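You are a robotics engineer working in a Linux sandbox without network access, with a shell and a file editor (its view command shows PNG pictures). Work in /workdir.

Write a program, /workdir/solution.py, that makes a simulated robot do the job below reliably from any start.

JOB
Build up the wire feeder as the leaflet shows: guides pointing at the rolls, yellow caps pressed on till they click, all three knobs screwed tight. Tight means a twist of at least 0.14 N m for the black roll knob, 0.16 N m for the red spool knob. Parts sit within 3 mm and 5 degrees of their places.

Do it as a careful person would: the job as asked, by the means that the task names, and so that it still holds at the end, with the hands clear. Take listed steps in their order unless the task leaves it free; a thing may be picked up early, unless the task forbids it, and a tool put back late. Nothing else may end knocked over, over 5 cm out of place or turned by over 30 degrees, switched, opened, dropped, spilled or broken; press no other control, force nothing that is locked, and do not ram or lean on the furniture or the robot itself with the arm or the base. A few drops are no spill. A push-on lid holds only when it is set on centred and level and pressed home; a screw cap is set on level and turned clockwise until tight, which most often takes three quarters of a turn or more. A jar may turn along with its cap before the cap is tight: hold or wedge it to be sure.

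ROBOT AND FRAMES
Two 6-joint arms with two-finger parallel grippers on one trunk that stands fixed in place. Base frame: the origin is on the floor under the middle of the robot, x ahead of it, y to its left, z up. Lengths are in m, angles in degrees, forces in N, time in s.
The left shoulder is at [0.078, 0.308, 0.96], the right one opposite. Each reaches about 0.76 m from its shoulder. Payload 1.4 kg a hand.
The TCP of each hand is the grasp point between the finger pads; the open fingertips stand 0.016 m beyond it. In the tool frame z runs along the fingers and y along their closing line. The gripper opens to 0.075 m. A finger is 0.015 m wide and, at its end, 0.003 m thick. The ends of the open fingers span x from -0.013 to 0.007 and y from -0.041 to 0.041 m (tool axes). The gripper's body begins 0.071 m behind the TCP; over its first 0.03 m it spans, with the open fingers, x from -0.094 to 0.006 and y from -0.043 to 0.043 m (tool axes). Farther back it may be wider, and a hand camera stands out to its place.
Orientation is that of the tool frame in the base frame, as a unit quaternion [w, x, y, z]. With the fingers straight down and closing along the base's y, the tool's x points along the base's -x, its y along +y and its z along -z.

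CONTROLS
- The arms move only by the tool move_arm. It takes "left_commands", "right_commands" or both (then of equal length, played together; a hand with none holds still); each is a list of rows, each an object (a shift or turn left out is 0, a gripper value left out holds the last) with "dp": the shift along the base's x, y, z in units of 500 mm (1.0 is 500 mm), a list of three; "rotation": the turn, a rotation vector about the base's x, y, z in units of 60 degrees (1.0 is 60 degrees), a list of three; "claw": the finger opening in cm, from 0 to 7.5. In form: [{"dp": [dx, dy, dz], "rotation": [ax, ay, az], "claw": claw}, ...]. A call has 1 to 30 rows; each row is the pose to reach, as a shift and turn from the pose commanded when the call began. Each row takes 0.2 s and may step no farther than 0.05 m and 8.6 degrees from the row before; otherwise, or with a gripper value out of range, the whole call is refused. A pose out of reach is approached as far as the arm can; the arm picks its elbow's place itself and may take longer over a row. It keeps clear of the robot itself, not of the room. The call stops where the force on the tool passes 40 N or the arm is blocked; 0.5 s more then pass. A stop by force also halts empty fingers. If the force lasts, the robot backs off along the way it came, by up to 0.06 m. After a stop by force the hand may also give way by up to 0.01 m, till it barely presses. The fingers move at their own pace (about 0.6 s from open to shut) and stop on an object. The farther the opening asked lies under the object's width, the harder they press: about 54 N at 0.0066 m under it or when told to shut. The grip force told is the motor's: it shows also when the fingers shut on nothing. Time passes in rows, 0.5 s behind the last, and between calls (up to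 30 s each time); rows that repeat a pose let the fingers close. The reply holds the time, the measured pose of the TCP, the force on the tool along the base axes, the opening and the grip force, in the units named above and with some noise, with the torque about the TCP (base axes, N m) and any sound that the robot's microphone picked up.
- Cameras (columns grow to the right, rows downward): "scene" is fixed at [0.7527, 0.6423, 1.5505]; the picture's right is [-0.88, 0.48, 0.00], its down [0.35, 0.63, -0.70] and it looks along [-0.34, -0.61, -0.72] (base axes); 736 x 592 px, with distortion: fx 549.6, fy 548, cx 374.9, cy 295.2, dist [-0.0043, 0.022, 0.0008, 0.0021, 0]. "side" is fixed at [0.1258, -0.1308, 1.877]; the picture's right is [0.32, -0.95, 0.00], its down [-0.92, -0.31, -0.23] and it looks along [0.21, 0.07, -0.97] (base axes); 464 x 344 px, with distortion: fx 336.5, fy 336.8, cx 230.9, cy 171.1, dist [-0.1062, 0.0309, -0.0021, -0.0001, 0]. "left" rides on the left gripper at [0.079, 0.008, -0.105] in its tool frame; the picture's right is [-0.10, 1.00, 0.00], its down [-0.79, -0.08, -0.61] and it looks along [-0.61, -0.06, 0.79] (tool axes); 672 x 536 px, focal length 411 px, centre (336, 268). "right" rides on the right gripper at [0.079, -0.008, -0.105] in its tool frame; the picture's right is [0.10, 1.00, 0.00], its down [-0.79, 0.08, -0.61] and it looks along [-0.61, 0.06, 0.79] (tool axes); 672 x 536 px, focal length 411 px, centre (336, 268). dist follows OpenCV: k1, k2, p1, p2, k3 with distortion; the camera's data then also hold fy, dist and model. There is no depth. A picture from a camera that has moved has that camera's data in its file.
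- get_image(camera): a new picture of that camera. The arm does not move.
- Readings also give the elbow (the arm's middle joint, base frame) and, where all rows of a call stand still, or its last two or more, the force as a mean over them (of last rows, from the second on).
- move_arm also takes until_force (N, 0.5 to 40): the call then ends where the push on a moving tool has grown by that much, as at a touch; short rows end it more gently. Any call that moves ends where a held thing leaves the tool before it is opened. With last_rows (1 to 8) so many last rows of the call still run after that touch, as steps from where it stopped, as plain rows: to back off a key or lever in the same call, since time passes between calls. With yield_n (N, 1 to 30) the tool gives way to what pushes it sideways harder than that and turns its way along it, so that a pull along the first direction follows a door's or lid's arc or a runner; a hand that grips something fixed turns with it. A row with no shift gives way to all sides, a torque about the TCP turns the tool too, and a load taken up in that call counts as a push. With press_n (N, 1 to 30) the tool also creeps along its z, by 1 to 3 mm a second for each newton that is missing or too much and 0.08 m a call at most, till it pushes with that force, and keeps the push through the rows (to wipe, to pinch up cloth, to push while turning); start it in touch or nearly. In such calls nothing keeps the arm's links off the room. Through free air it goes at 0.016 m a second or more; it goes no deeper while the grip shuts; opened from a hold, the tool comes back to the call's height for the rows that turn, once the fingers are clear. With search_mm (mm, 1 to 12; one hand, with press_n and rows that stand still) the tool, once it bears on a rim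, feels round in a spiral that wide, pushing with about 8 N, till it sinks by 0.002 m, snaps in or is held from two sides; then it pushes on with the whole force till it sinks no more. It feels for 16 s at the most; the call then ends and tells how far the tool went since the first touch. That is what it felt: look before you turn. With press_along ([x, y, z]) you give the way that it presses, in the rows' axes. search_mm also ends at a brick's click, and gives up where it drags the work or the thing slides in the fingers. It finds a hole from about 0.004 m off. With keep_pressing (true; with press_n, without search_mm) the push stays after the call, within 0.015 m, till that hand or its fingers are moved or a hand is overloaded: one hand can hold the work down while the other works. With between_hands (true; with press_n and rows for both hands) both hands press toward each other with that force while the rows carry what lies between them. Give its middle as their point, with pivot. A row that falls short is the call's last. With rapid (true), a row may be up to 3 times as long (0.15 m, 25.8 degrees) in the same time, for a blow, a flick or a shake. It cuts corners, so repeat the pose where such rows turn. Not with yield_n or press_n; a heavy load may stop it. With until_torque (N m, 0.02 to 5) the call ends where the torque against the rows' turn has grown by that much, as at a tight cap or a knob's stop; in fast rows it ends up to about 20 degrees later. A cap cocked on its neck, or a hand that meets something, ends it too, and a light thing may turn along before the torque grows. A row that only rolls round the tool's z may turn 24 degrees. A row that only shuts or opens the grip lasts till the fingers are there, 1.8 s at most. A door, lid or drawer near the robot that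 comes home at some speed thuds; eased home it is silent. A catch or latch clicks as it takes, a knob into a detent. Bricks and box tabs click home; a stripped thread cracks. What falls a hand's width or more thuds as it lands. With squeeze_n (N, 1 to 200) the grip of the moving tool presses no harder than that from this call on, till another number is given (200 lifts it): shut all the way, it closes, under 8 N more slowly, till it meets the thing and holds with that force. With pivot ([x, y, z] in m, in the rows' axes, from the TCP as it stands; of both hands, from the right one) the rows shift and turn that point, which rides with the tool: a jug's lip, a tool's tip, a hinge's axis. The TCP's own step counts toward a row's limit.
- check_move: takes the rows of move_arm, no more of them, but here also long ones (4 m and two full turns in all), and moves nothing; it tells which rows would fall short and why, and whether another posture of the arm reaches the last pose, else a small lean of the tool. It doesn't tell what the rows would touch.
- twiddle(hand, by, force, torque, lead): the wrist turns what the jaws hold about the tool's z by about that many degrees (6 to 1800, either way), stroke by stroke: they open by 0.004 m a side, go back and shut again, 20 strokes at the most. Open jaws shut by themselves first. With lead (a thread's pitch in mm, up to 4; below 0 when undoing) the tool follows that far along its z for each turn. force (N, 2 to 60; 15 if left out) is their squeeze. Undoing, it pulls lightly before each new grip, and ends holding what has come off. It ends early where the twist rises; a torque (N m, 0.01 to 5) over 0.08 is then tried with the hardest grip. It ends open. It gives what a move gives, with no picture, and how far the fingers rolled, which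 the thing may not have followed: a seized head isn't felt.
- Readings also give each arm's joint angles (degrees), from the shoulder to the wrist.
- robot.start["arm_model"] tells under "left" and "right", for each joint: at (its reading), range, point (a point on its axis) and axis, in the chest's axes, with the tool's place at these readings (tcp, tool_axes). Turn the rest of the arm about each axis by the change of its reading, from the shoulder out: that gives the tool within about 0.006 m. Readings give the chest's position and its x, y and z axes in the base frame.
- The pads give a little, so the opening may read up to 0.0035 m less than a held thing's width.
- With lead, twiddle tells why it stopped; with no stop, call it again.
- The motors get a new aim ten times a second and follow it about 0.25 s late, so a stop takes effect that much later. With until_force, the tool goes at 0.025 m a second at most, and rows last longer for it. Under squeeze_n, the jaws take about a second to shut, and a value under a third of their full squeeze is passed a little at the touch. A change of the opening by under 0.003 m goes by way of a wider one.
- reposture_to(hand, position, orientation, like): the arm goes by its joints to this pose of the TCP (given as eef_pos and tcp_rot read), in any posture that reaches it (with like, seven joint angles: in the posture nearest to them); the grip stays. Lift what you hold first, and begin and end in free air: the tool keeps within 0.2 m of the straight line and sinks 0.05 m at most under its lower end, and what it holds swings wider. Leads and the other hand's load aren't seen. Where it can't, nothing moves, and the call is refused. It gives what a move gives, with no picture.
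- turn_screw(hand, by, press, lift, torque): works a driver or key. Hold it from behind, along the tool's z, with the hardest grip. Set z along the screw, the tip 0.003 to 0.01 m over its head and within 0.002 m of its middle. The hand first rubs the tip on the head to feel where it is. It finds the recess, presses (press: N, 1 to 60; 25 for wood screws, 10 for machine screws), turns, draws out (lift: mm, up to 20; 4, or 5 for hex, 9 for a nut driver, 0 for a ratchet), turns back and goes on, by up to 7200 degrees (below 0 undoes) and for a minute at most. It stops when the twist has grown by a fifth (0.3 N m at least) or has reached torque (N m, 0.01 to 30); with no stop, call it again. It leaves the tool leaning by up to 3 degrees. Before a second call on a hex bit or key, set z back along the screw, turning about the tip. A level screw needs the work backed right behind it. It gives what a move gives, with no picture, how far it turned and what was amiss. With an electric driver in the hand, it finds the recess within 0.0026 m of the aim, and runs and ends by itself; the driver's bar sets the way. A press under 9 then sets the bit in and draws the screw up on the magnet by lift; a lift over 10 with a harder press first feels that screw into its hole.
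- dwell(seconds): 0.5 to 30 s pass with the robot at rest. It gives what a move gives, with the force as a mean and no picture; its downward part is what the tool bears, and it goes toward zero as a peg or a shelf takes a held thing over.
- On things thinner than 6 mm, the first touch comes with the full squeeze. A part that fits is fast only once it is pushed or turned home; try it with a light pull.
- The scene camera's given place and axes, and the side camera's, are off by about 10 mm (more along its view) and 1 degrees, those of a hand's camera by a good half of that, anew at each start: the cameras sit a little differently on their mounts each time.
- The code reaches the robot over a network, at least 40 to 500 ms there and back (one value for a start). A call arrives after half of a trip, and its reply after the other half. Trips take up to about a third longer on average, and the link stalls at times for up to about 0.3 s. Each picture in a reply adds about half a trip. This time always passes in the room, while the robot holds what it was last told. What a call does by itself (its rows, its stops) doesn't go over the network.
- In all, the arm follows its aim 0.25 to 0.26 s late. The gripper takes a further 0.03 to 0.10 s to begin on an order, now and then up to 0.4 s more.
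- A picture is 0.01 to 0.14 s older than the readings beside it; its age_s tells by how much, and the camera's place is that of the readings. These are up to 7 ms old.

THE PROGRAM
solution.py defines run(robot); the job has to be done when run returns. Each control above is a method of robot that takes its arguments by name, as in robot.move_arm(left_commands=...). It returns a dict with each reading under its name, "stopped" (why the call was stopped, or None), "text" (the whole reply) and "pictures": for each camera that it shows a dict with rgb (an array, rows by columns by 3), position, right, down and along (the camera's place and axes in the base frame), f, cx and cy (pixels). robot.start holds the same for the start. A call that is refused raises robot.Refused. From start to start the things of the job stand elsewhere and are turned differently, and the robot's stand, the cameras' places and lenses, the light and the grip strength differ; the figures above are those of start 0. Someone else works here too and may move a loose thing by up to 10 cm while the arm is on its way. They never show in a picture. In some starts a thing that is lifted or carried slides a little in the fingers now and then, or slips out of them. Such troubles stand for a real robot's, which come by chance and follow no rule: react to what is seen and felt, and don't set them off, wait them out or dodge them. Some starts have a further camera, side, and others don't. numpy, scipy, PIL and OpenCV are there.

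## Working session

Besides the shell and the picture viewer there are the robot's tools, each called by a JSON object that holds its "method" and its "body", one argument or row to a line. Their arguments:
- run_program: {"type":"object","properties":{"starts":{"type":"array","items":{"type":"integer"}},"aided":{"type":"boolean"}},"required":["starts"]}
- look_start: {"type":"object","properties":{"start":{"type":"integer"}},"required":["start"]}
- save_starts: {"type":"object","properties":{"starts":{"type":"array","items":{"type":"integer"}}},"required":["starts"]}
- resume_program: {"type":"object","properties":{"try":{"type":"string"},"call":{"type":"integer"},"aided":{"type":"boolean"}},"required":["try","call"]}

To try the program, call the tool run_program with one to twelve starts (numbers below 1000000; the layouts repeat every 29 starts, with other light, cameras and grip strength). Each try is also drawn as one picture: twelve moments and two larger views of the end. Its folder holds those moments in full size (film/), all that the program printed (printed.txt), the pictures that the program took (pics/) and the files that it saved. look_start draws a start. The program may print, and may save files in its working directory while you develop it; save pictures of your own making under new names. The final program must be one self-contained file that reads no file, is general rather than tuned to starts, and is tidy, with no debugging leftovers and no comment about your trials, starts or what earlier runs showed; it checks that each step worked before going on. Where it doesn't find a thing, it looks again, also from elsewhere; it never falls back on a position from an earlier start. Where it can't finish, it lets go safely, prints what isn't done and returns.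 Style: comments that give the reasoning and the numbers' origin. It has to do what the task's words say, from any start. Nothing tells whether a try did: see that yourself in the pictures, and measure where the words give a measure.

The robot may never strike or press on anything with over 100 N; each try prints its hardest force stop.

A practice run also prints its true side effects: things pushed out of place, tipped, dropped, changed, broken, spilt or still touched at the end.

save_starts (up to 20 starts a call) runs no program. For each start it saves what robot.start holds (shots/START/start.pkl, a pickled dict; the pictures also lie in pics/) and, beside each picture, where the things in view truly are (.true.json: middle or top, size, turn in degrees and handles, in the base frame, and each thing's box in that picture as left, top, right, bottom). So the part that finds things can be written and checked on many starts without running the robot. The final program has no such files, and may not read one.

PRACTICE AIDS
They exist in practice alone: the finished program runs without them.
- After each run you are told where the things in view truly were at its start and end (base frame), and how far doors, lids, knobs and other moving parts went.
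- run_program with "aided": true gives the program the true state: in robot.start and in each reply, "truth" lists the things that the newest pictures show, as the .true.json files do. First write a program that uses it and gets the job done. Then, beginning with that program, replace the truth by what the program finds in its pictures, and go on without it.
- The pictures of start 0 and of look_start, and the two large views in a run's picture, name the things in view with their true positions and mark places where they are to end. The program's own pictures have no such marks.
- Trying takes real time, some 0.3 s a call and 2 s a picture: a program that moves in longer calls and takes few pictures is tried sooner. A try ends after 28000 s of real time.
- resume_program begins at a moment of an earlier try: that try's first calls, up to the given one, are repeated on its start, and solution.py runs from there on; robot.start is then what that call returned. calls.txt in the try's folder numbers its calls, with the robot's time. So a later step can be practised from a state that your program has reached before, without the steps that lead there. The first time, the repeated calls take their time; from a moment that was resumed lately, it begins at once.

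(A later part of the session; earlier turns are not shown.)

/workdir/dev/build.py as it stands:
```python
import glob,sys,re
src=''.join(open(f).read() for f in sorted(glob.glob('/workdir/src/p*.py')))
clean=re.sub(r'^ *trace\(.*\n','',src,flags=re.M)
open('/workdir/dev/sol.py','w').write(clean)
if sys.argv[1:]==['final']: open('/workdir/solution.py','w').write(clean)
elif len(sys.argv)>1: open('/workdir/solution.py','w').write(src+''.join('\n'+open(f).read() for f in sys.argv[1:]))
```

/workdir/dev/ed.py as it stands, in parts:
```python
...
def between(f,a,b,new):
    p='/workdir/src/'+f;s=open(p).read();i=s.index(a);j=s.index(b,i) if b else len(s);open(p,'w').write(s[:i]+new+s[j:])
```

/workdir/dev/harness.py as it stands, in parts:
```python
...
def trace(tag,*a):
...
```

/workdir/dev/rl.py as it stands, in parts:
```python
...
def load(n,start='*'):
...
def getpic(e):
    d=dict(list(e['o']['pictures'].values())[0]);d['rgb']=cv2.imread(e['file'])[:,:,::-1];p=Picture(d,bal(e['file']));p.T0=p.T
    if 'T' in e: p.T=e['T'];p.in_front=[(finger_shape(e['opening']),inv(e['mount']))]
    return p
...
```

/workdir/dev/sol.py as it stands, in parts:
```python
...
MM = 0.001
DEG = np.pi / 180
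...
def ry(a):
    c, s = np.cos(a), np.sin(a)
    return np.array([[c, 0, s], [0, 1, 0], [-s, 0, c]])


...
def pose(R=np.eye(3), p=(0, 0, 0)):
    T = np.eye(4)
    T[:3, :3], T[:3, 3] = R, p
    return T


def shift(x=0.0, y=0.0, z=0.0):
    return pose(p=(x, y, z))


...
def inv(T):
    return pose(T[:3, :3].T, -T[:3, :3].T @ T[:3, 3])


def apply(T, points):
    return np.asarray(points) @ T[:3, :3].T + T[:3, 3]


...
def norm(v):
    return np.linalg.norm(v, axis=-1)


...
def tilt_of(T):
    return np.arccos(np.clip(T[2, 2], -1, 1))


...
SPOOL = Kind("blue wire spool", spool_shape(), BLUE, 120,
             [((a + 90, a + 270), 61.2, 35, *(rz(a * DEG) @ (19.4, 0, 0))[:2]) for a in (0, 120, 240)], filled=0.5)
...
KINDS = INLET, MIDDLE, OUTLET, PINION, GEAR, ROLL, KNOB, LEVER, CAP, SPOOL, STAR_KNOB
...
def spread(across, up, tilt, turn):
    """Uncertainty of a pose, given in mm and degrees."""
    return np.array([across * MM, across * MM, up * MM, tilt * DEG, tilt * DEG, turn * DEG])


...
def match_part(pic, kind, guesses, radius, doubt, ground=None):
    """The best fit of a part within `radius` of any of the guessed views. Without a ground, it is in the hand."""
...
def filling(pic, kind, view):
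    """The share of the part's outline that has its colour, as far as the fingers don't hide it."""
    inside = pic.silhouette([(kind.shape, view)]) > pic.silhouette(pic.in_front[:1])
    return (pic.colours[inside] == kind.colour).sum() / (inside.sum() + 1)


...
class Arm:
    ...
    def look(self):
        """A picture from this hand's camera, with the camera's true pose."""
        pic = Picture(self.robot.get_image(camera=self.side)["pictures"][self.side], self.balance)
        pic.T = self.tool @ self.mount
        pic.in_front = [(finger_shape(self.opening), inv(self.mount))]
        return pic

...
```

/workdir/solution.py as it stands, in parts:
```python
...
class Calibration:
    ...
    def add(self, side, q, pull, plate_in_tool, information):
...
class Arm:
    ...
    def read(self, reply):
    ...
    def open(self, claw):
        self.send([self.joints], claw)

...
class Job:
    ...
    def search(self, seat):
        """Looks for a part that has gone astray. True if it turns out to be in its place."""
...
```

View /workdir/v/p.png

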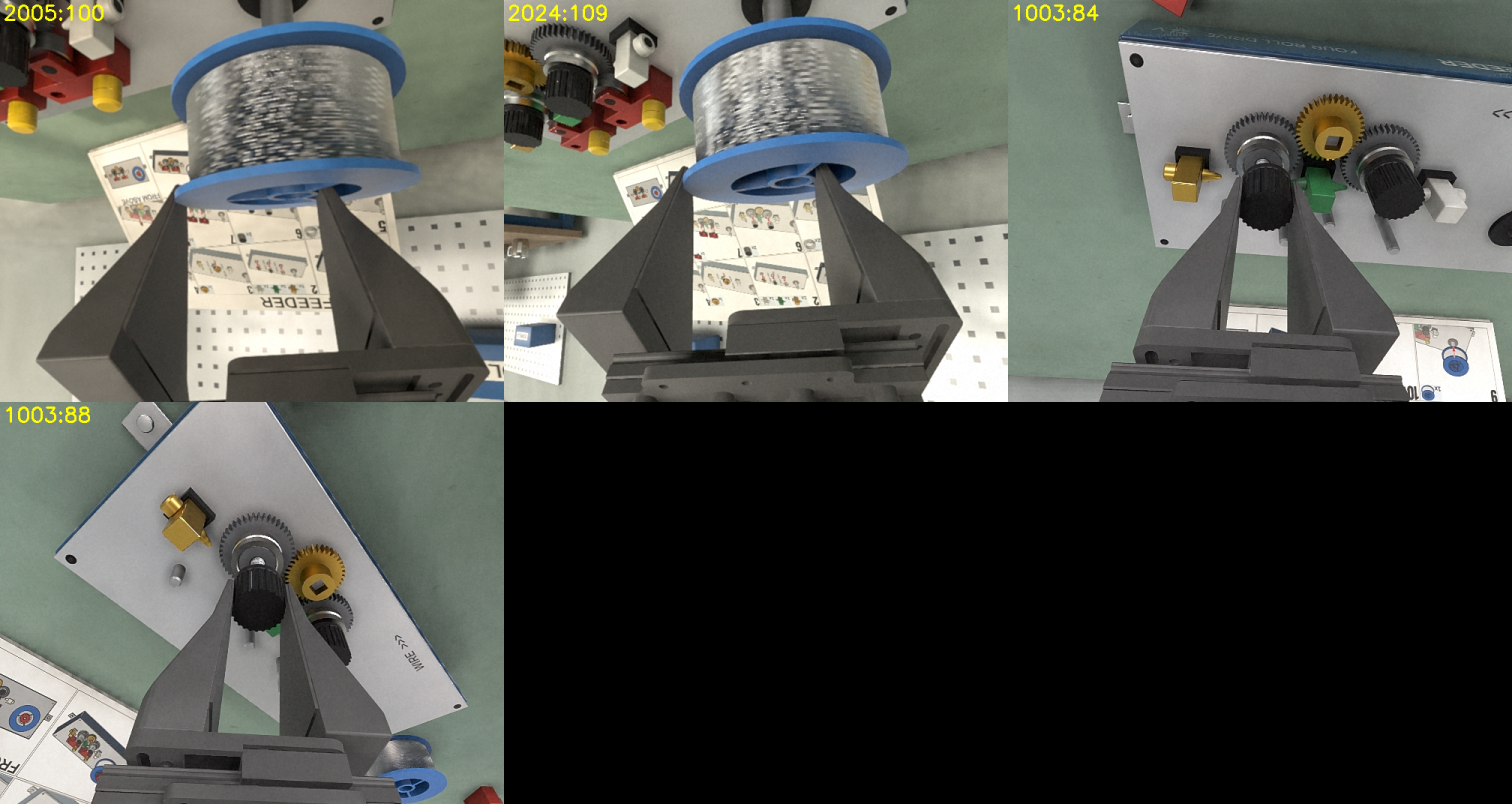

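```bash
cd /workdir/dev; cat > t5.py <<'E'
from rl import *
import sys
K={k.name:k for k in KINDS}
def test(e,held):
    pic=getpic(e);kind=K[e['load']];mount=e['mount']
    def matched(poses,radius,doubt):
        fit=match_part(pic,kind,[inv(mount)@T for T in poses],radius,doubt);fit.fill=filling(pic,kind,fit.view)
        fit.score*=min(1,fit.fill/kind.filled)**2 if kind is not SPOOL else 1;return fit
    fit=matched([held],2*MM,spread(1.5,1.5,.7,2))
    sw=[[shift(*p)@pose(ry(a*DEG))@shift(*-p)@held for a in range(f,f+30,6)] for p in (np.array([0,0,9*MM]),apply(held,kind.middle)) for f in range(-102,102,30)]
    ws=[matched(p,10*MM,spread(5,5,4,4)) for p in sw]
    return fit,ws,mount
def desc(f,mount,ref,kind):
    T=mount@f.view;return f"{f.score:.2f}({norm(apply(T,kind.middle)-apply(ref,kind.middle))/MM:.1f}mm {np.arccos(min(1,T[:3,2]@ref[:3,2]))/DEG:.0f}d)"
if __name__=='__main__':
  name=sys.argv[2];rg=np.random.default_rng(0)
  for d in sorted(glob.glob(f'/workdir/runs/{sys.argv[1]}_*')):
    st=d.split('start')[1];L,P=load(int(sys.argv[1]),st);last=None
    for k,e in enumerate(P):
        if e.get('load')==name and P[k-1].get('load')!=name:
            kind=K[name];f,ws,m=test(e,e['held']);w=max(ws,key=lambda f:f.score);ref=m@f.view;s=f"{st}:{k} {desc(f,m,e['held'],kind)} wide {desc(w,m,ref,kind)}"
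            for X in (shift(*ry(rg.uniform(-.6,.6))@(0,0,.005)),shift(0,0,.009)@pose(ry(rg.choice((-1,1))*15*DEG))@shift(0,0,-.007)):
                f,ws,m=test(e,X@ref);w=max(ws,key=lambda f:f.score);s+=f" | {desc(f,m,ref,kind)} wide {desc(w,m,ref,kind)}"
            print(s,flush=True)
E
timeout 560 python t5.py 027 "black roll knob"
```

```text
1003:76 0.71(1.0mm 1d) wide 0.73(0.1mm 1d) | 0.75(1.0mm 0d) wide 0.74(4.2mm 40d) | 0.46(1.0mm 15d) wide 0.74(0.2mm 1d)
1003:84 0.57(0.9mm 0d) wide 0.69(15.6mm 48d) | 0.60(1.3mm 0d) wide 0.66(8.3mm 20d) | 0.37(2.4mm 15d) wide 0.65(8.8mm 19d)
1003:88 0.62(1.3mm 0d) wide 0.69(4.0mm 29d) | 0.60(1.8mm 0d) wide 0.64(0.8mm 2d) | 0.54(0.5mm 15d) wide 0.67(5.1mm 31d)
2003:66 0.69(0.5mm 0d) wide 0.71(0.2mm 1d) | 0.71(0.3mm 0d) wide 0.73(0.1mm 1d) | 0.51(1.9mm 15d) wide 0.73(0.5mm 3d)
2003:72 0.74(0.6mm 0d) wide 0.74(0.1mm 1d) | 0.75(0.6mm 0d) wide 0.75(0.1mm 0d) | 0.46(1.5mm 15d) wide 0.74(0.0mm 0d)
2005:65 0.81(0.9mm 0d) wide 0.82(0.4mm 0d) | 0.80(0.5mm 0d) wide 0.82(0.1mm 0d) | 0.39(2.2mm 14d) wide 0.81(0.3mm 0d)
2005:72 0.92(0.9mm 1d) wide 0.94(0.1mm 0d) | 0.93(0.4mm 0d) wide 0.93(0.1mm 0d) | 0.50(2.7mm 15d) wide 0.93(0.1mm 0d)
2021:64 0.72(0.4mm 0d) wide 0.73(0.3mm 1d) | 0.70(0.8mm 0d) wide 0.73(0.4mm 1d) | 0.34(2.1mm 15d) wide 0.74(0.2mm 1d)
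2021:70 0.90(0.9mm 0d) wide 0.90(0.1mm 0d) | 0.92(0.3mm 0d) wide 0.91(0.1mm 0d) | 0.32(3.2mm 15d) wide 0.90(0.1mm 0d)
2023:63 0.75(0.6mm 0d) wide 0.72(0.1mm 0d) | 0.77(0.3mm 0d) wide 0.73(0.0mm 0d) | 0.53(1.7mm 15d) wide 0.75(0.0mm 0d)
2023:69 0.67(0.3mm 0d) wide 0.72(5.6mm 43d) | 0.65(0.9mm 0d) wide 0.71(0.2mm 2d) | 0.55(0.8mm 15d) wide 0.72(0.1mm 2d)
2024:70 0.71(0.7mm 0d) wide 0.73(0.1mm 1d) | 0.72(0.7mm 0d) wide 0.74(0.2mm 0d) | 0.46(1.3mm 15d) wide 0.74(0.1mm 1d)
2024:78 0.69(1.5mm 0d) wide 0.71(9.7mm 39d) | 0.71(0.7mm 0d) wide 0.73(0.3mm 0d) | 0.58(2.9mm 15d) wide 0.72(10.1mm 38d)
2029:64 0.70(0.6mm 0d) wide 0.72(0.1mm 1d) | 0.70(0.9mm 0d) wide 0.74(0.2mm 1d) | 0.53(2.1mm 15d) wide 0.72(0.1mm 1d)
2029:70 0.62(0.6mm 0d) wide 0.66(1.2mm 2d) | 0.61(0.9mm 0d) wide 0.64(0.2mm 1d) | 0.41(3.4mm 15d) wide 0.62(0.4mm 1d)
34:65 0.70(0.9mm 0d) wide 0.73(0.1mm 1d) | 0.70(0.5mm 0d) wide 0.73(6.6mm 44d) | 0.45(1.4mm 15d) wide 0.73(0.1mm 1d)
34:71 0.95(0.3mm 0d) wide 0.97(0.1mm 0d) | 0.97(0.4mm 0d) wide 0.97(0.1mm 0d) | 0.47(3.0mm 15d) wide 0.96(0.1mm 0d)
39:71 0.61(1.3mm 0d) wide 0.67(0.4mm 2d) | 0.63(0.6mm 0d) wide 0.71(7.7mm 33d) | 0.38(2.0mm 15d) wide 0.66(0.6mm 2d)
39:79 0.69(0.8mm 1d) wide 0.68(0.5mm 2d) | 0.69(0.6mm 0d) wide 0.69(0.3mm 1d) | 0.42(0.9mm 15d) wide 0.71(0.4mm 1d)
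40:67 0.61(0.6mm 0d) wide 0.69(4.9mm 33d) | 0.64(0.6mm 0d) wide 0.70(8.2mm 33d) | 0.44(0.5mm 15d) wide 0.70(7.2mm 32d)
40:73 0.65(0.7mm 0d) wide 0.72(4.2mm 38d) | 0.65(0.6mm 0d) wide 0.69(7.4mm 37d) | 0.51(0.8mm 14d) wide 0.70(4.0mm 39d)
53:73 0.77(0.5mm 0d) wide 0.77(0.1mm 0d) | 0.76(0.6mm 0d) wide 0.79(0.2mm 0d) | 0.57(0.7mm 15d) wide 0.79(0.1mm 0d)
53:81 0.62(1.0mm 0d) wide 0.69(15.5mm 51d) | 0.64(0.7mm 0d) wide 0.64(4.9mm 16d) | 0.44(1.7mm 15d) wide 0.65(0.3mm 1d)
97:70 0.64(1.4mm 0d) wide 0.73(4.1mm 37d) | 0.62(1.0mm 0d) wide 0.73(4.9mm 37d) | 0.44(1.5mm 14d) wide 0.68(5.2mm 34d)
97:78 0.64(1.0mm 0d) wide 0.68(0.2mm 1d) | 0.65(0.7mm 0d) wide 0.67(8.1mm 33d) | 0.47(0.7mm 14d) wide 0.68(4.9mm 32d)
```

```bash
cd /workdir/dev; python - <<'E'
from ed import *
between('p7_job.py','        def matched(poses, radius, doubt):','        trace("held"','''        def matched(poses, radius, doubt):
            fit = match_part(pic, kind, [inv(arm.mount) @ T for T in poses], radius, doubt)
            if kind is not SPOOL:       # which from the side shows more of its wire than of its colour
                fit.score *= min(1, filling(pic, kind, fit.view) / kind.filled) ** 2
            return fit

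        def merit(fit):
            """The best of many guesses scores a little more by chance, and the more so the farther off it may be."""
            return fit.score - 0.08 - 0.15 * tilt_of(inv(arm.held) @ arm.mount @ fit.view)

        pic, kind = arm.look(), arm.load
        fit = matched([arm.held], 2 * MM, spread(1.5, 1.5, 0.7, 2))
        if fit.score < 0.6:
            # It may have slid or swivelled between the pads, or have lain otherwise than it seemed.
            swivels = [[shift(*pivot) @ pose(ry(a * DEG)) @ shift(*-pivot) @ arm.held for a in range(first, first + 30, 6)]
                       for pivot in (np.array([0, 0, 9 * MM]), apply(arm.held, kind.middle)) for first in range(-102, 102, 30)]
            wider = max((matched(poses, 10 * MM, spread(5, 5, 4, 4)) for poses in swivels), key=merit)
            if merit(wider) > fit.score:
                fit = wider
''')
E
cd ../runs; grep -n -B52 -A20 'does not find its seat' 027_start2024/out.txt | cut -c1-200
```

```text
12-295s c133 p29 shut 13.10 14.00 [-1.7 -0.8 -0.5 0.3 -0.1 0.1]
13-314s c140 p30 held 0.77 [1.1 -0.2 -0.1 -0.3 0.8 -0.1]
14-314s c140 p30 align 0.95 306 [0.3 0.9 0.5]
15-314s c140 p30 over [-0.5 -0.5 1.0 -0.2 -0.8 -0.1] F [0.5 -0.1 1.4] tz 0.03 lead [-0.3 2.0 -0.1 -0.2 0.7 -0.4] true z16 y-90 t0
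16-318s c141 p30 peck [3.6 -0.1 1.5 -0.1 -0.9 -0.2] F [0.9 0.4 4.5] tz -0.04 lead [-0.1 1.2 2.6 -1.1 0.1 0.1] true z7 y-90 t0 [0.0 0.0]
17-321s c142 p30 peck [2.0 -1.6 1.4 0.3 -0.5 -0.2] F [-2.3 -0.9 4.4] tz -0.01 lead [0.0 2.3 0.4 -0.3 0.0 -0.0] true z7 y-90 t1 [3.2 0.1]
18-321s c143 p31 held 0.80 [0.2 -0.3 -0.6 -0.6 0.5 -1.3]
19-321s c143 p31 align 0.96 291 [0.1 -0.6 0.1]
20-321s c143 p31 rim 0.85 [-0.0 0.4 0.8]
21-325s c144 p31 peck [-2.2 1.3 -0.6 0.8 -1.9 0.5] F [-4.8 -2.1 4.6] tz 0.06 lead [-0.1 3.1 -1.5 0.7 -0.0 -0.3] true z7 y-88 t1 [0.0 0.0]
22-328s c145 p31 peck [0.1 -0.2 -0.7 0.2 -1.7 0.3] F [-3.7 -0.8 4.5] tz 0.02 lead [0.0 2.8 -0.8 0.4 -0.0 0.1] true z7 y-88 t0 [-0.2 0.2]
23-331s c146 p31 peck [-3.5 -0.0 -0.8 0.7 -1.8 0.3] F [-9.2 -4.3 3.7] tz -0.01 lead [0.0 2.9 -1.1 0.0 -0.1 -0.0] true z7 y-88 t1 [0.1 -0.2]
24-335s c147 p31 shake [-3.0 -0.7 -0.5 0.6 -2.0 0.0] F [-3.8 -1.2 7.0] tz -0.05 lead [0.1 2.6 1.4 0.2 -0.8 0.0] true z7 y-88 t1
25-338s c148 p31 peck [1.7 0.2 -0.5 -0.4 -2.0 0.3] F [-6.7 -2.1 3.5] tz 0.00 lead [-0.1 2.4 -0.1 0.1 0.0 -0.0] true z7 y-88 t0 [-0.2 -0.8]
26-341s c149 p31 peck [-0.4 -0.5 -0.1 0.0 -1.5 0.4] F [-0.7 -0.6 5.1] tz -0.03 lead [-0.1 2.4 0.0 -0.1 0.1 -0.0] true z7 y-88 t0 [-0.1 -1.4]
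27-344s c150 p31 peck [0.8 -1.8 -0.5 -0.3 -1.2 0.4] F [-1.4 -0.9 4.1] tz 0.03 lead [0.0 2.6 -0.4 0.4 0.0 0.0] true z7 y-88 t1 [-0.2 -1.6]
28-347s c151 p31 peck [0.7 -0.1 -0.0 -0.0 -1.7 0.4] F [-4.9 -2.5 4.3] tz 0.03 lead [-0.0 1.8 1.2 -0.7 0.2 -0.0] true z7 y-88 t0 [0.1 0.9]
29-350s c153 p32 held 0.79 [0.2 -0.1 -0.3 -0.5 0.2 -0.7]
30-350s c153 p32 align 0.94 325 [-0.8 -0.9 -0.7]
31-350s c153 p32 over [4.8 0.3 8.2 -0.8 -0.4 -0.9] F [9.4 3.8 -0.7] tz 0.08 lead [0.2 -2.0 0.4 0.3 -0.8 -0.6] true z24 y-89 t2
32-353s c155 p33 held 0.78 [-0.0 -0.0 -0.0 -0.1 0.1 -0.3]
33-353s c155 p33 align 0.95 308 [0.7 0.8 0.0]
34-353s c155 p33 over [1.4 0.8 -0.1 -0.1 -0.6 -0.4] F [8.8 3.9 0.5] tz -0.06 lead [0.4 -2.3 1.0 -0.8 -1.0 0.8] true z16 y-88 t2
35-357s c156 p33 peck [-1.6 -0.3 -1.2 0.9 -0.4 -0.4] F [-2.6 -1.1 5.0] tz -0.01 lead [0.0 2.4 -0.2 -0.0 0.1 -0.0] true z6 y-88 t2 [0.0 0.0]
36-360s c157 p33 peck [2.3 -1.7 -0.2 0.2 -0.2 -0.5] F [-5.4 -2.3 3.0] tz -0.02 lead [0.0 2.1 0.5 -0.6 0.0 0.0] true z6 y-88 t3 [3.2 0.3]
37-360s c158 p34 held 0.76 [-0.1 -0.0 -0.1 -0.2 0.2 0.2]
38-360s c158 p34 align 0.94 283 [-0.2 0.9 0.6]
39-360s c158 p34 rim 0.33 [-0.0 0.1 0.3]
40-364s c159 p34 peck [-1.3 -0.4 -0.9 0.9 -0.7 -0.2] F [-3.4 -0.4 4.6] tz -0.02 lead [0.0 2.7 -0.6 0.0 0.0 -0.0] true z6 y-88 t2 [0.0 0.0]
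41-368s c160 p34 shake [-0.6 -0.0 -0.5 0.7 -0.7 0.0] F [0.4 -0.2 7.0] tz -0.02 lead [-0.0 2.6 1.4 0.2 -0.6 0.0] true z6 y-88 t2
42-371s c161 p34 peck [-2.1 0.8 -0.8 1.0 -1.0 -0.2] F [-7.5 -2.7 3.3] tz 0.01 lead [0.0 2.4 -0.1 -0.5 -0.1 0.0] true z6 y-88 t2 [-0.3 0.2]
43-374s c162 p34 shake [-0.7 1.3 -0.6 0.7 -1.0 0.0] F [2.2 0.2 7.9] tz 0.01 lead [-0.1 2.7 1.2 0.4 -0.5 0.0] true z6 y-88 t2
44-378s c163 p34 peck [4.3 0.2 -0.5 -0.3 -0.8 -0.1] F [-8.7 -3.9 2.6] tz 0.02 lead [0.0 2.3 0.0 0.2 -0.0 -0.0] true z6 y-88 t2 [0.1 0.9]
45-380s c164 p34 peck [0.6 0.1 0.1 0.8 -0.6 -0.1] F [1.5 0.2 4.7] tz 0.02 lead [-0.1 1.6 1.6 -1.0 -0.0 0.0] true z6 y-88 t2 [-0.0 -0.9]
46-384s c165 p34 peck [0.8 0.9 -0.2 0.7 -0.7 -0.0] F [-2.9 -1.2 3.5] tz -0.01 lead [-0.0 2.4 -0.0 -0.1 0.1 -0.0] true z6 y-88 t2 [0.5 1.3]
47-387s c166 p34 peck [2.0 1.3 0.3 0.7 -0.9 -0.1] F [2.7 -0.1 5.1] tz 0.04 lead [0.0 1.9 1.0 -0.4 0.1 0.0] true z6 y-88 t2 [-0.8 1.9]
48-390s c167 p34 peck [-4.3 -0.1 0.3 2.1 -0.5 -0.1] F [3.5 1.6 6.2] tz -0.01 lead [-0.0 2.1 0.6 -0.6 0.0 0.0] true z6 y-88 t3 [-2.3 -1.3]
49-392s c169 p35 held 0.78 [-0.1 0.0 0.0 0.0 0.1 -0.1]
50-392s c169 p35 align 0.95 308 [0.3 -1.0 -0.5]
51-392s c169 p35 over [0.2 -1.6 -2.5 0.3 -0.1 -0.4] F [8.2 3.3 -0.3] tz 0.06 lead [0.4 -3.2 2.4 -1.7 -0.6 -0.7] true z13 y-88 t3
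52-396s c170 p35 peck [-0.3 -1.9 -1.0 0.8 -0.4 -0.6] F [1.1 -0.3 4.6] tz -0.03 lead [0.1 2.4 -0.2 0.1 0.2 0.0] true z6 y-88 t3 [0.0 0.0]
53-399s c171 p35 peck [4.5 -1.6 -0.9 -0.4 -0.6 -0.5] F [-8.3 -3.0 3.9] tz -0.04 lead [0.0 2.5 -0.4 0.5 0.0 -0.0] true z6 y-88 t3 [3.2 0.3]
54-399s c172 p36 held 0.79 [0.0 0.0 -0.1 -0.0 0.1 0.2]
55-399s c172 p36 align 0.95 280 [-0.5 0.9 1.2]
56-399s c172 p36 rim 0.20 [-0.0 0.1 0.2]
57-403s c173 p36 peck [-3.7 -0.1 0.8 1.3 -1.0 -0.4] F [-3.3 -0.4 4.2] tz -0.01 lead [0.1 2.4 0.1 -0.7 -0.1 0.0] true z7 y-88 t2 [0.0 0.0]
58-406s c174 p36 peck [-3.4 -0.0 0.3 0.8 -1.0 -0.3] F [-10.3 -2.9 2.3] tz 0.00 lead [-0.0 3.5 -2.0 0.3 0.1 0.0] true z7 y-88 t2 [-0.0 -0.0]
59-409s c175 p36 peck [8.1 -0.4 0.7 -1.1 -0.9 -0.4] F [5.0 1.7 7.4] tz 0.04 lead [-0.0 1.4 2.0 -0.4 0.0 0.1] true z6 y-88 t3 [0.3 -0.1]
60-412s c176 p36 peck [-0.8 1.6 0.7 1.1 -1.2 -0.2] F [-1.7 -0.1 4.5] tz 0.01 lead [-0.0 1.6 1.7 -1.4 -0.1 -0.1] true z6 y-88 t2 [0.9 1.0]
61-415s c177 p36 peck [-0.8 -1.6 -0.1 0.9 -0.3 -0.2] F [-5.6 -1.3 3.3] tz 0.00 lead [-0.0 3.0 -1.1 0.4 0.1 0.0] true z6 y-88 t3 [0.9 -1.1]
62-418s c178 p36 peck [3.0 -3.0 0.1 -0.0 -0.0 -0.3] F [-1.2 -0.4 5.5] tz 0.04 lead [0.0 2.7 -0.6 0.8 -0.0 -0.0] true z6 y-88 t3 [1.1 -2.2]
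63-421s c179 p36 peck [-3.2 -2.7 -0.1 1.1 -0.3 -0.4] F [-2.2 -0.1 4.6] tz 0.00 lead [0.1 2.6 -0.4 -0.1 0.0 0.0] true z6 y-88 t3 [0.3 -2.0]
64:white inlet guide: the part does not find its seat
65-449s c189 p37 close 0 0.83 [-0.2 0.3 2.7 0.1 0.2 0.8]
66-449s c189 p37 move white inlet guide right 1.21 H 20 14.00 [418.6 -97.3 757.3] [539.2 -77.4 780.7]
67-459s c193 p38 close 0 0.87 [0.8 0.4 -2.3 -0.5 0.1 0.6]
68-459s c193 p38 settle [1.1 0.2 -0.4 0.4 -0.3 0.5] True
69-464s c194 p38 settle [0.1 -0.8 0.2 0.2 -0.1 0.2] False
70-465s c195 p38 shut 13.10 14.00 [1.1 0.5 1.8 0.1 -0.1 -0.1]
71-479s c201 p39 held 0.88 [-0.1 0.8 -0.9 -0.2 0.3 0.0]
72-479s c201 p39 align 0.91 718 [0.4 -0.5 -0.2]
73-479s c201 p39 over [0.1 0.1 -1.9 0.0 -0.5 -0.0] F [-7.4 -3.8 -0.1] tz 0.03 lead [0.3 1.3 -1.0 -1.0 -0.8 -0.4] true z15 y-90 t1
74-483s c202 p39 peck [1.1 0.2 -6.9 0.4 -0.4 -0.1] F [-5.2 -4.1 0.6] tz 0.02 lead [-0.0 1.8 -0.3 0.9 0.1 0.1] true z1 y-90 t0 [-0.0 0.0]
75-486s c203 p39 slide [1.0 -0.1 0.4 0.1 -0.1 -0.1] F [7.9 4.4 -0.1] tz -0.03 lead [0.3 -2.5 2.0 -1.7 -0.7 0.9] true z0 y-90 t0
76-493s c207 p40 align 0.89 786 [-1.3 -0.2 -0.2]
77-493s c207 p40 on seat white inlet guide 0.74 219 [-0.3 -0.2 -0.6 -0.8 0.2 0.4]
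78-493s c207 p40 done white inlet guide ([0.538, -0.079, 0.798], -90.0, 0)
79-493s c207 p40 move green middle guide right 2.79 H 40 14.00 [469.7 162.4 753.9] [539.1 -155.4 780.7]
80-502s c211 p41 close 0 0.83 [1.1 -2.5 3.1 0.4 -0.3 0.3]
81-502s c211 p41 settle [1.9 2.8 -1.6 0.5 -0.1 0.1] True
82-505s c212 p41 settle [-1.0 -1.6 0.8 1.5 -1.2 -0.3] True
83-508s c213 p41 settle [-1.5 -0.1 -0.3 0.4 -0.2 -0.1] False
84-510s c214 p41 shut 12.80 14.00 [-3.1 0.4 -0.3 0.3 -0.5 -0.3]
```

```bash
cd /workdir/runs; python - <<'E'
import glob,re,collections,pickle
snd=collections.Counter()
for f in sorted(glob.glob('/workdir/runs/027_*/out.txt')):
    out=[];t=None;tu=None
    for l in open(f):
        if ' tighten ' in l:t=l.split()[-3:]
        if ' turned ' in l:tu=l.split()[4:9]
        if ' done ' in l and 'knob' in l: out.append(f"{tu[0]} {tu[3]}turns lead{float(t[0]):.0f}/{float(t[1]):.0f} T{t[2]}")
    print(f.split('/')[-2],out)
    for e in pickle.load(open(f.replace('out.txt','log.pkl'),'rb')):
        if e.get('o',{}).get('heard'): snd[re.sub(r'[\d.]+','#',str(e['o']['heard']))]+=1
print(snd)
E
cd /workdir/dev; python build.py final; python - <<'E'
import ast,re,collections
s=open('/workdir/solution.py').read();t=ast.parse(s)
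L=s.splitlines();print(len(L),'lines; >120:',sum(len(l)>120 for l in L),'>130:',sum(len(l)>130 for l in L))
words=collections.Counter(re.findall(r'[A-Za-z_]\w*',re.sub(r'#.*','',s)))
names=set()
for n in ast.walk(t):
    if isinstance(n,(ast.FunctionDef,ast.ClassDef)):names.add(n.name)
    if isinstance(n,ast.Name) and isinstance(n.ctx,ast.Store):names.add(n.id)
    if isinstance(n,ast.Attribute) and isinstance(n.ctx,ast.Store):names.add(n.attr)
print('once:',[n for n in names if words[n]<2])
for f in ast.walk(t):
    if isinstance(f,ast.FunctionDef):
        st={n.id for n in ast.walk(f) if isinstance(n,ast.Name) and isinstance(n.ctx,ast.Store)}|{a.arg for a in f.args.args}
        ld={n.id for n in ast.walk(f) if isinstance(n,ast.Name) and isinstance(n.ctx,ast.Load)}
        u=st-ld-{'_','self'}
        if u:print(f.name,u)
for i,l in enumerate(L):
    if len(l)>120:print(i+1,len(l),l.strip()[:150])
print([l for l in L if re.search(r'trace|open\(|truth|debug|pickle',l)])
E
```

```text
027_start1003 ['z20 5.85turns lead8/6 T0.57', 'z20 5.85turns lead4/1 T0.72', 'z48 5.87turns lead3/0 T0.95']
027_start2003 ['z20 5.95turns lead5/2 T0.56', 'z20 5.83turns lead10/8 T0.56', 'z48 5.83turns lead14/12 T0.68']
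027_start2005 ['z20 5.87turns lead17/14 T0.52', 'z20 5.85turns lead7/4 T0.52', 'z48 5.87turns lead4/2 T0.73']
027_start2021 ['z20 5.87turns lead3/0 T0.75', 'z20 5.83turns lead20/18 T0.52', 'z48 5.87turns lead7/6 T0.49']
027_start2023 ['z20 5.91turns lead3/0 T0.51', 'z20 5.83turns lead13/10 T0.53', 'z48 5.87turns lead3/0 T0.54']
027_start2024 ['z20 5.83turns lead15/12 T0.58', 'z20 5.85turns lead6/3 T0.53', 'z48 5.99turns lead3/1 T0.74']
027_start2029 ['z20 5.83turns lead15/12 T0.56', 'z20 5.87turns lead3/0 T0.75', 'z48 5.83turns lead7/5 T0.61']
027_start34 ['z20 5.85turns lead9/6 T0.61', 'z20 5.85turns lead10/7 T0.63', 'z48 5.87turns lead3/1 T0.57']
027_start39 ['z20 5.85turns lead8/5 T0.56', 'z20 5.85turns lead11/8 T0.49', 'z48 5.85turns lead12/9 T0.60']
027_start40 ['z20 5.85turns lead4/2 T0.49', 'z20 5.85turns lead7/4 T0.52', 'z48 5.85turns lead8/6 T0.49']
027_start53 ['z20 5.83turns lead19/16 T0.56', 'z20 5.85turns lead19/16 T0.50', 'z48 5.87turns lead12/11 T0.67']
027_start97 ['z20 5.99turns lead3/0 T0.49', 'z20 5.85turns lead15/12 T0.50', 'z48 5.85turns lead10/8 T0.51']
Counter({'snap': 24})
2114 lines; >120: 30 >130: 5
once: []
press_cap {'goal'}
start_thread {'goal'}
448 121 """Gains that undo a camera's colour cast. In a wide view the grey things are the least green of all that is pale."""
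706 123 doubt = spread(4, 2, 0.5, 10) if ground == TABLE else spread(4, 4, 6, 10)       # on the plate it may lean on something
730 125 if clear and within(place) and 0.35 < blob["m00"] / cv2.contourArea(cv2.convexHull(np.float32(corners))) < 2:
752 122 beside = np.array([(x, y, -42) for x in (-120, 0, 120) for y in (-115, 115)] + [(-215, 40, -42), (215, 40, -42)]) * MM
871 123 return np.vstack([np.linspace(a, b, int(np.abs(b - a)[:3].max() / (3 * DEG)) + 2)[1:] for a, b in zip(path, path[1:])])
1096 123 fits = [Fit(pic, fingers, shift(x * MM, y * MM, z * MM) @ inv(self.mount), spread(6, 6, 0.15, 0.15), (10, 6, 4, 2))
1118 128 for turn, pitch, lean, distance in itertools.product((0, -35, 35, -70, 70), (-25, -5, 15, 30), (0, -20, 20), distances):
1141 125 fingers = [np.c_[6.5 + a * (back - 6.5), sign * (opening_mm / 2 + b * thick), z] for a, b in outline for sign in (-1, 1)]
1158 123 """A grip on a part: the hand leant back by `pitch`, its lowest corner at `floor`, the part's axis 7 mm up the pads."""
1173 121 return [Hold(heading, pitch, *sizes) for pitch in pitches for headings, *sizes in kind.holds for heading in headings]
1223 125 """The loose parts of a kind. Beyond the table, a mark on the floor can look like one, but not twice in one place."""
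1281 131 return self.effort(arm, T, hold.width, part) + 5 * np.exp(-passing / 0.01) + upright(part.T) * max(0, -hold.pitch / 10)
1345 122 cost += self.cost_from(part, rest, ways_home) if upright(rest) else self.cost_of_righting(arm, part, rest)
1350 136 """The cost of a further move, with a hold from which the hand can lean till the part stands (or lies, if it is on its head)."""
1380 122 for (cost, beyond), pitch, roll in itertools.product(hooks, range(25, 74, 3), (0, -45, 45, -65, 65, -90, 90)):
1415 124 wanted = min(0.02, *(room - 2 * MM + 0.5 * norm((T - end)[:2, 3]) for room, end in zip(end_room, ends)))
1499 122 return [np.r_[np.clip(swing + turn * arm.outwards, -50, 100) * arm.outwards, rest] * DEG for swing, rest in stops]
1566 123 poses = [expected.T @ spin(turn * DEG) for turn in range(0, SPOOL.period if expected.kind is SPOOL else 1, 10)]
1568 124 if not any(part.score > 0.5 and upright(part.T) and norm(part.middle - tracked.middle) < 0.01 for part in seen):
1576 122 return (pic.inside(pic.pixels(apply(inv(pic.T), part.middle)), 20) and shown.sum() > max(150, whole.sum() / 2)
1582 131 same = [old for old in bench.loose if norm(old.middle - part.middle) < max(old.kind.radius, part.kind.radius) + 5 * MM]
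1625 127 poses += [pose(rz(a) @ rx(13 * DEG) @ rz(-a), (0, 0, 5 * MM)) @ shift(z=-3 * MM) for a in np.arange(4) * np.pi / 2]
1637 124 return miss[2, 3] < 2.5 * MM and tilt_of(miss) < 5 * DEG and not turned and (seat.kind is not CAP or self.clicked())
1654 129 views = itertools.chain(self.views_of(np.r_[self.last_seen[:2], bench.table + 0.02], 2), *map(self.survey, self.workers))
1672 122 places = apply(bench.plate, np.array(list(itertools.product(range(-150, 151, 30), range(-60, 61, 30), [0]))) * MM)
1713 123 swivels = [[shift(*pivot) @ pose(ry(a * DEG)) @ shift(*-pivot) @ arm.held for a in range(first, first + 30, 6)]
1714 127 for pivot in (np.array([0, 0, 9 * MM]), apply(arm.held, kind.middle)) for first in range(-102, 102, 30)]
1905 134 if arm.nearest(home)[1] < -2 * MM or self.bench.hand_room(arm, home, arm.opening) < -3 * MM or norm(miss[3:5]) > 25 * DEG:
1939 136 clear = itertools.takewhile(lambda q: q is not None and self.bench.hand_room(arm, arm.tool_at(q), arm.opening + 0.01) > 0, path)
2096 121 if seat.kind in (ROLL, KNOB, CAP, STAR_KNOB) and all(other.kind is not seat.kind for other in bench.missing):
['    def open(self, claw):', '        arm.open(self.widest_opening(arm, arm.tool, min(arm.opening + MM, 65 * MM)))', '            arm.open(opening)']
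```

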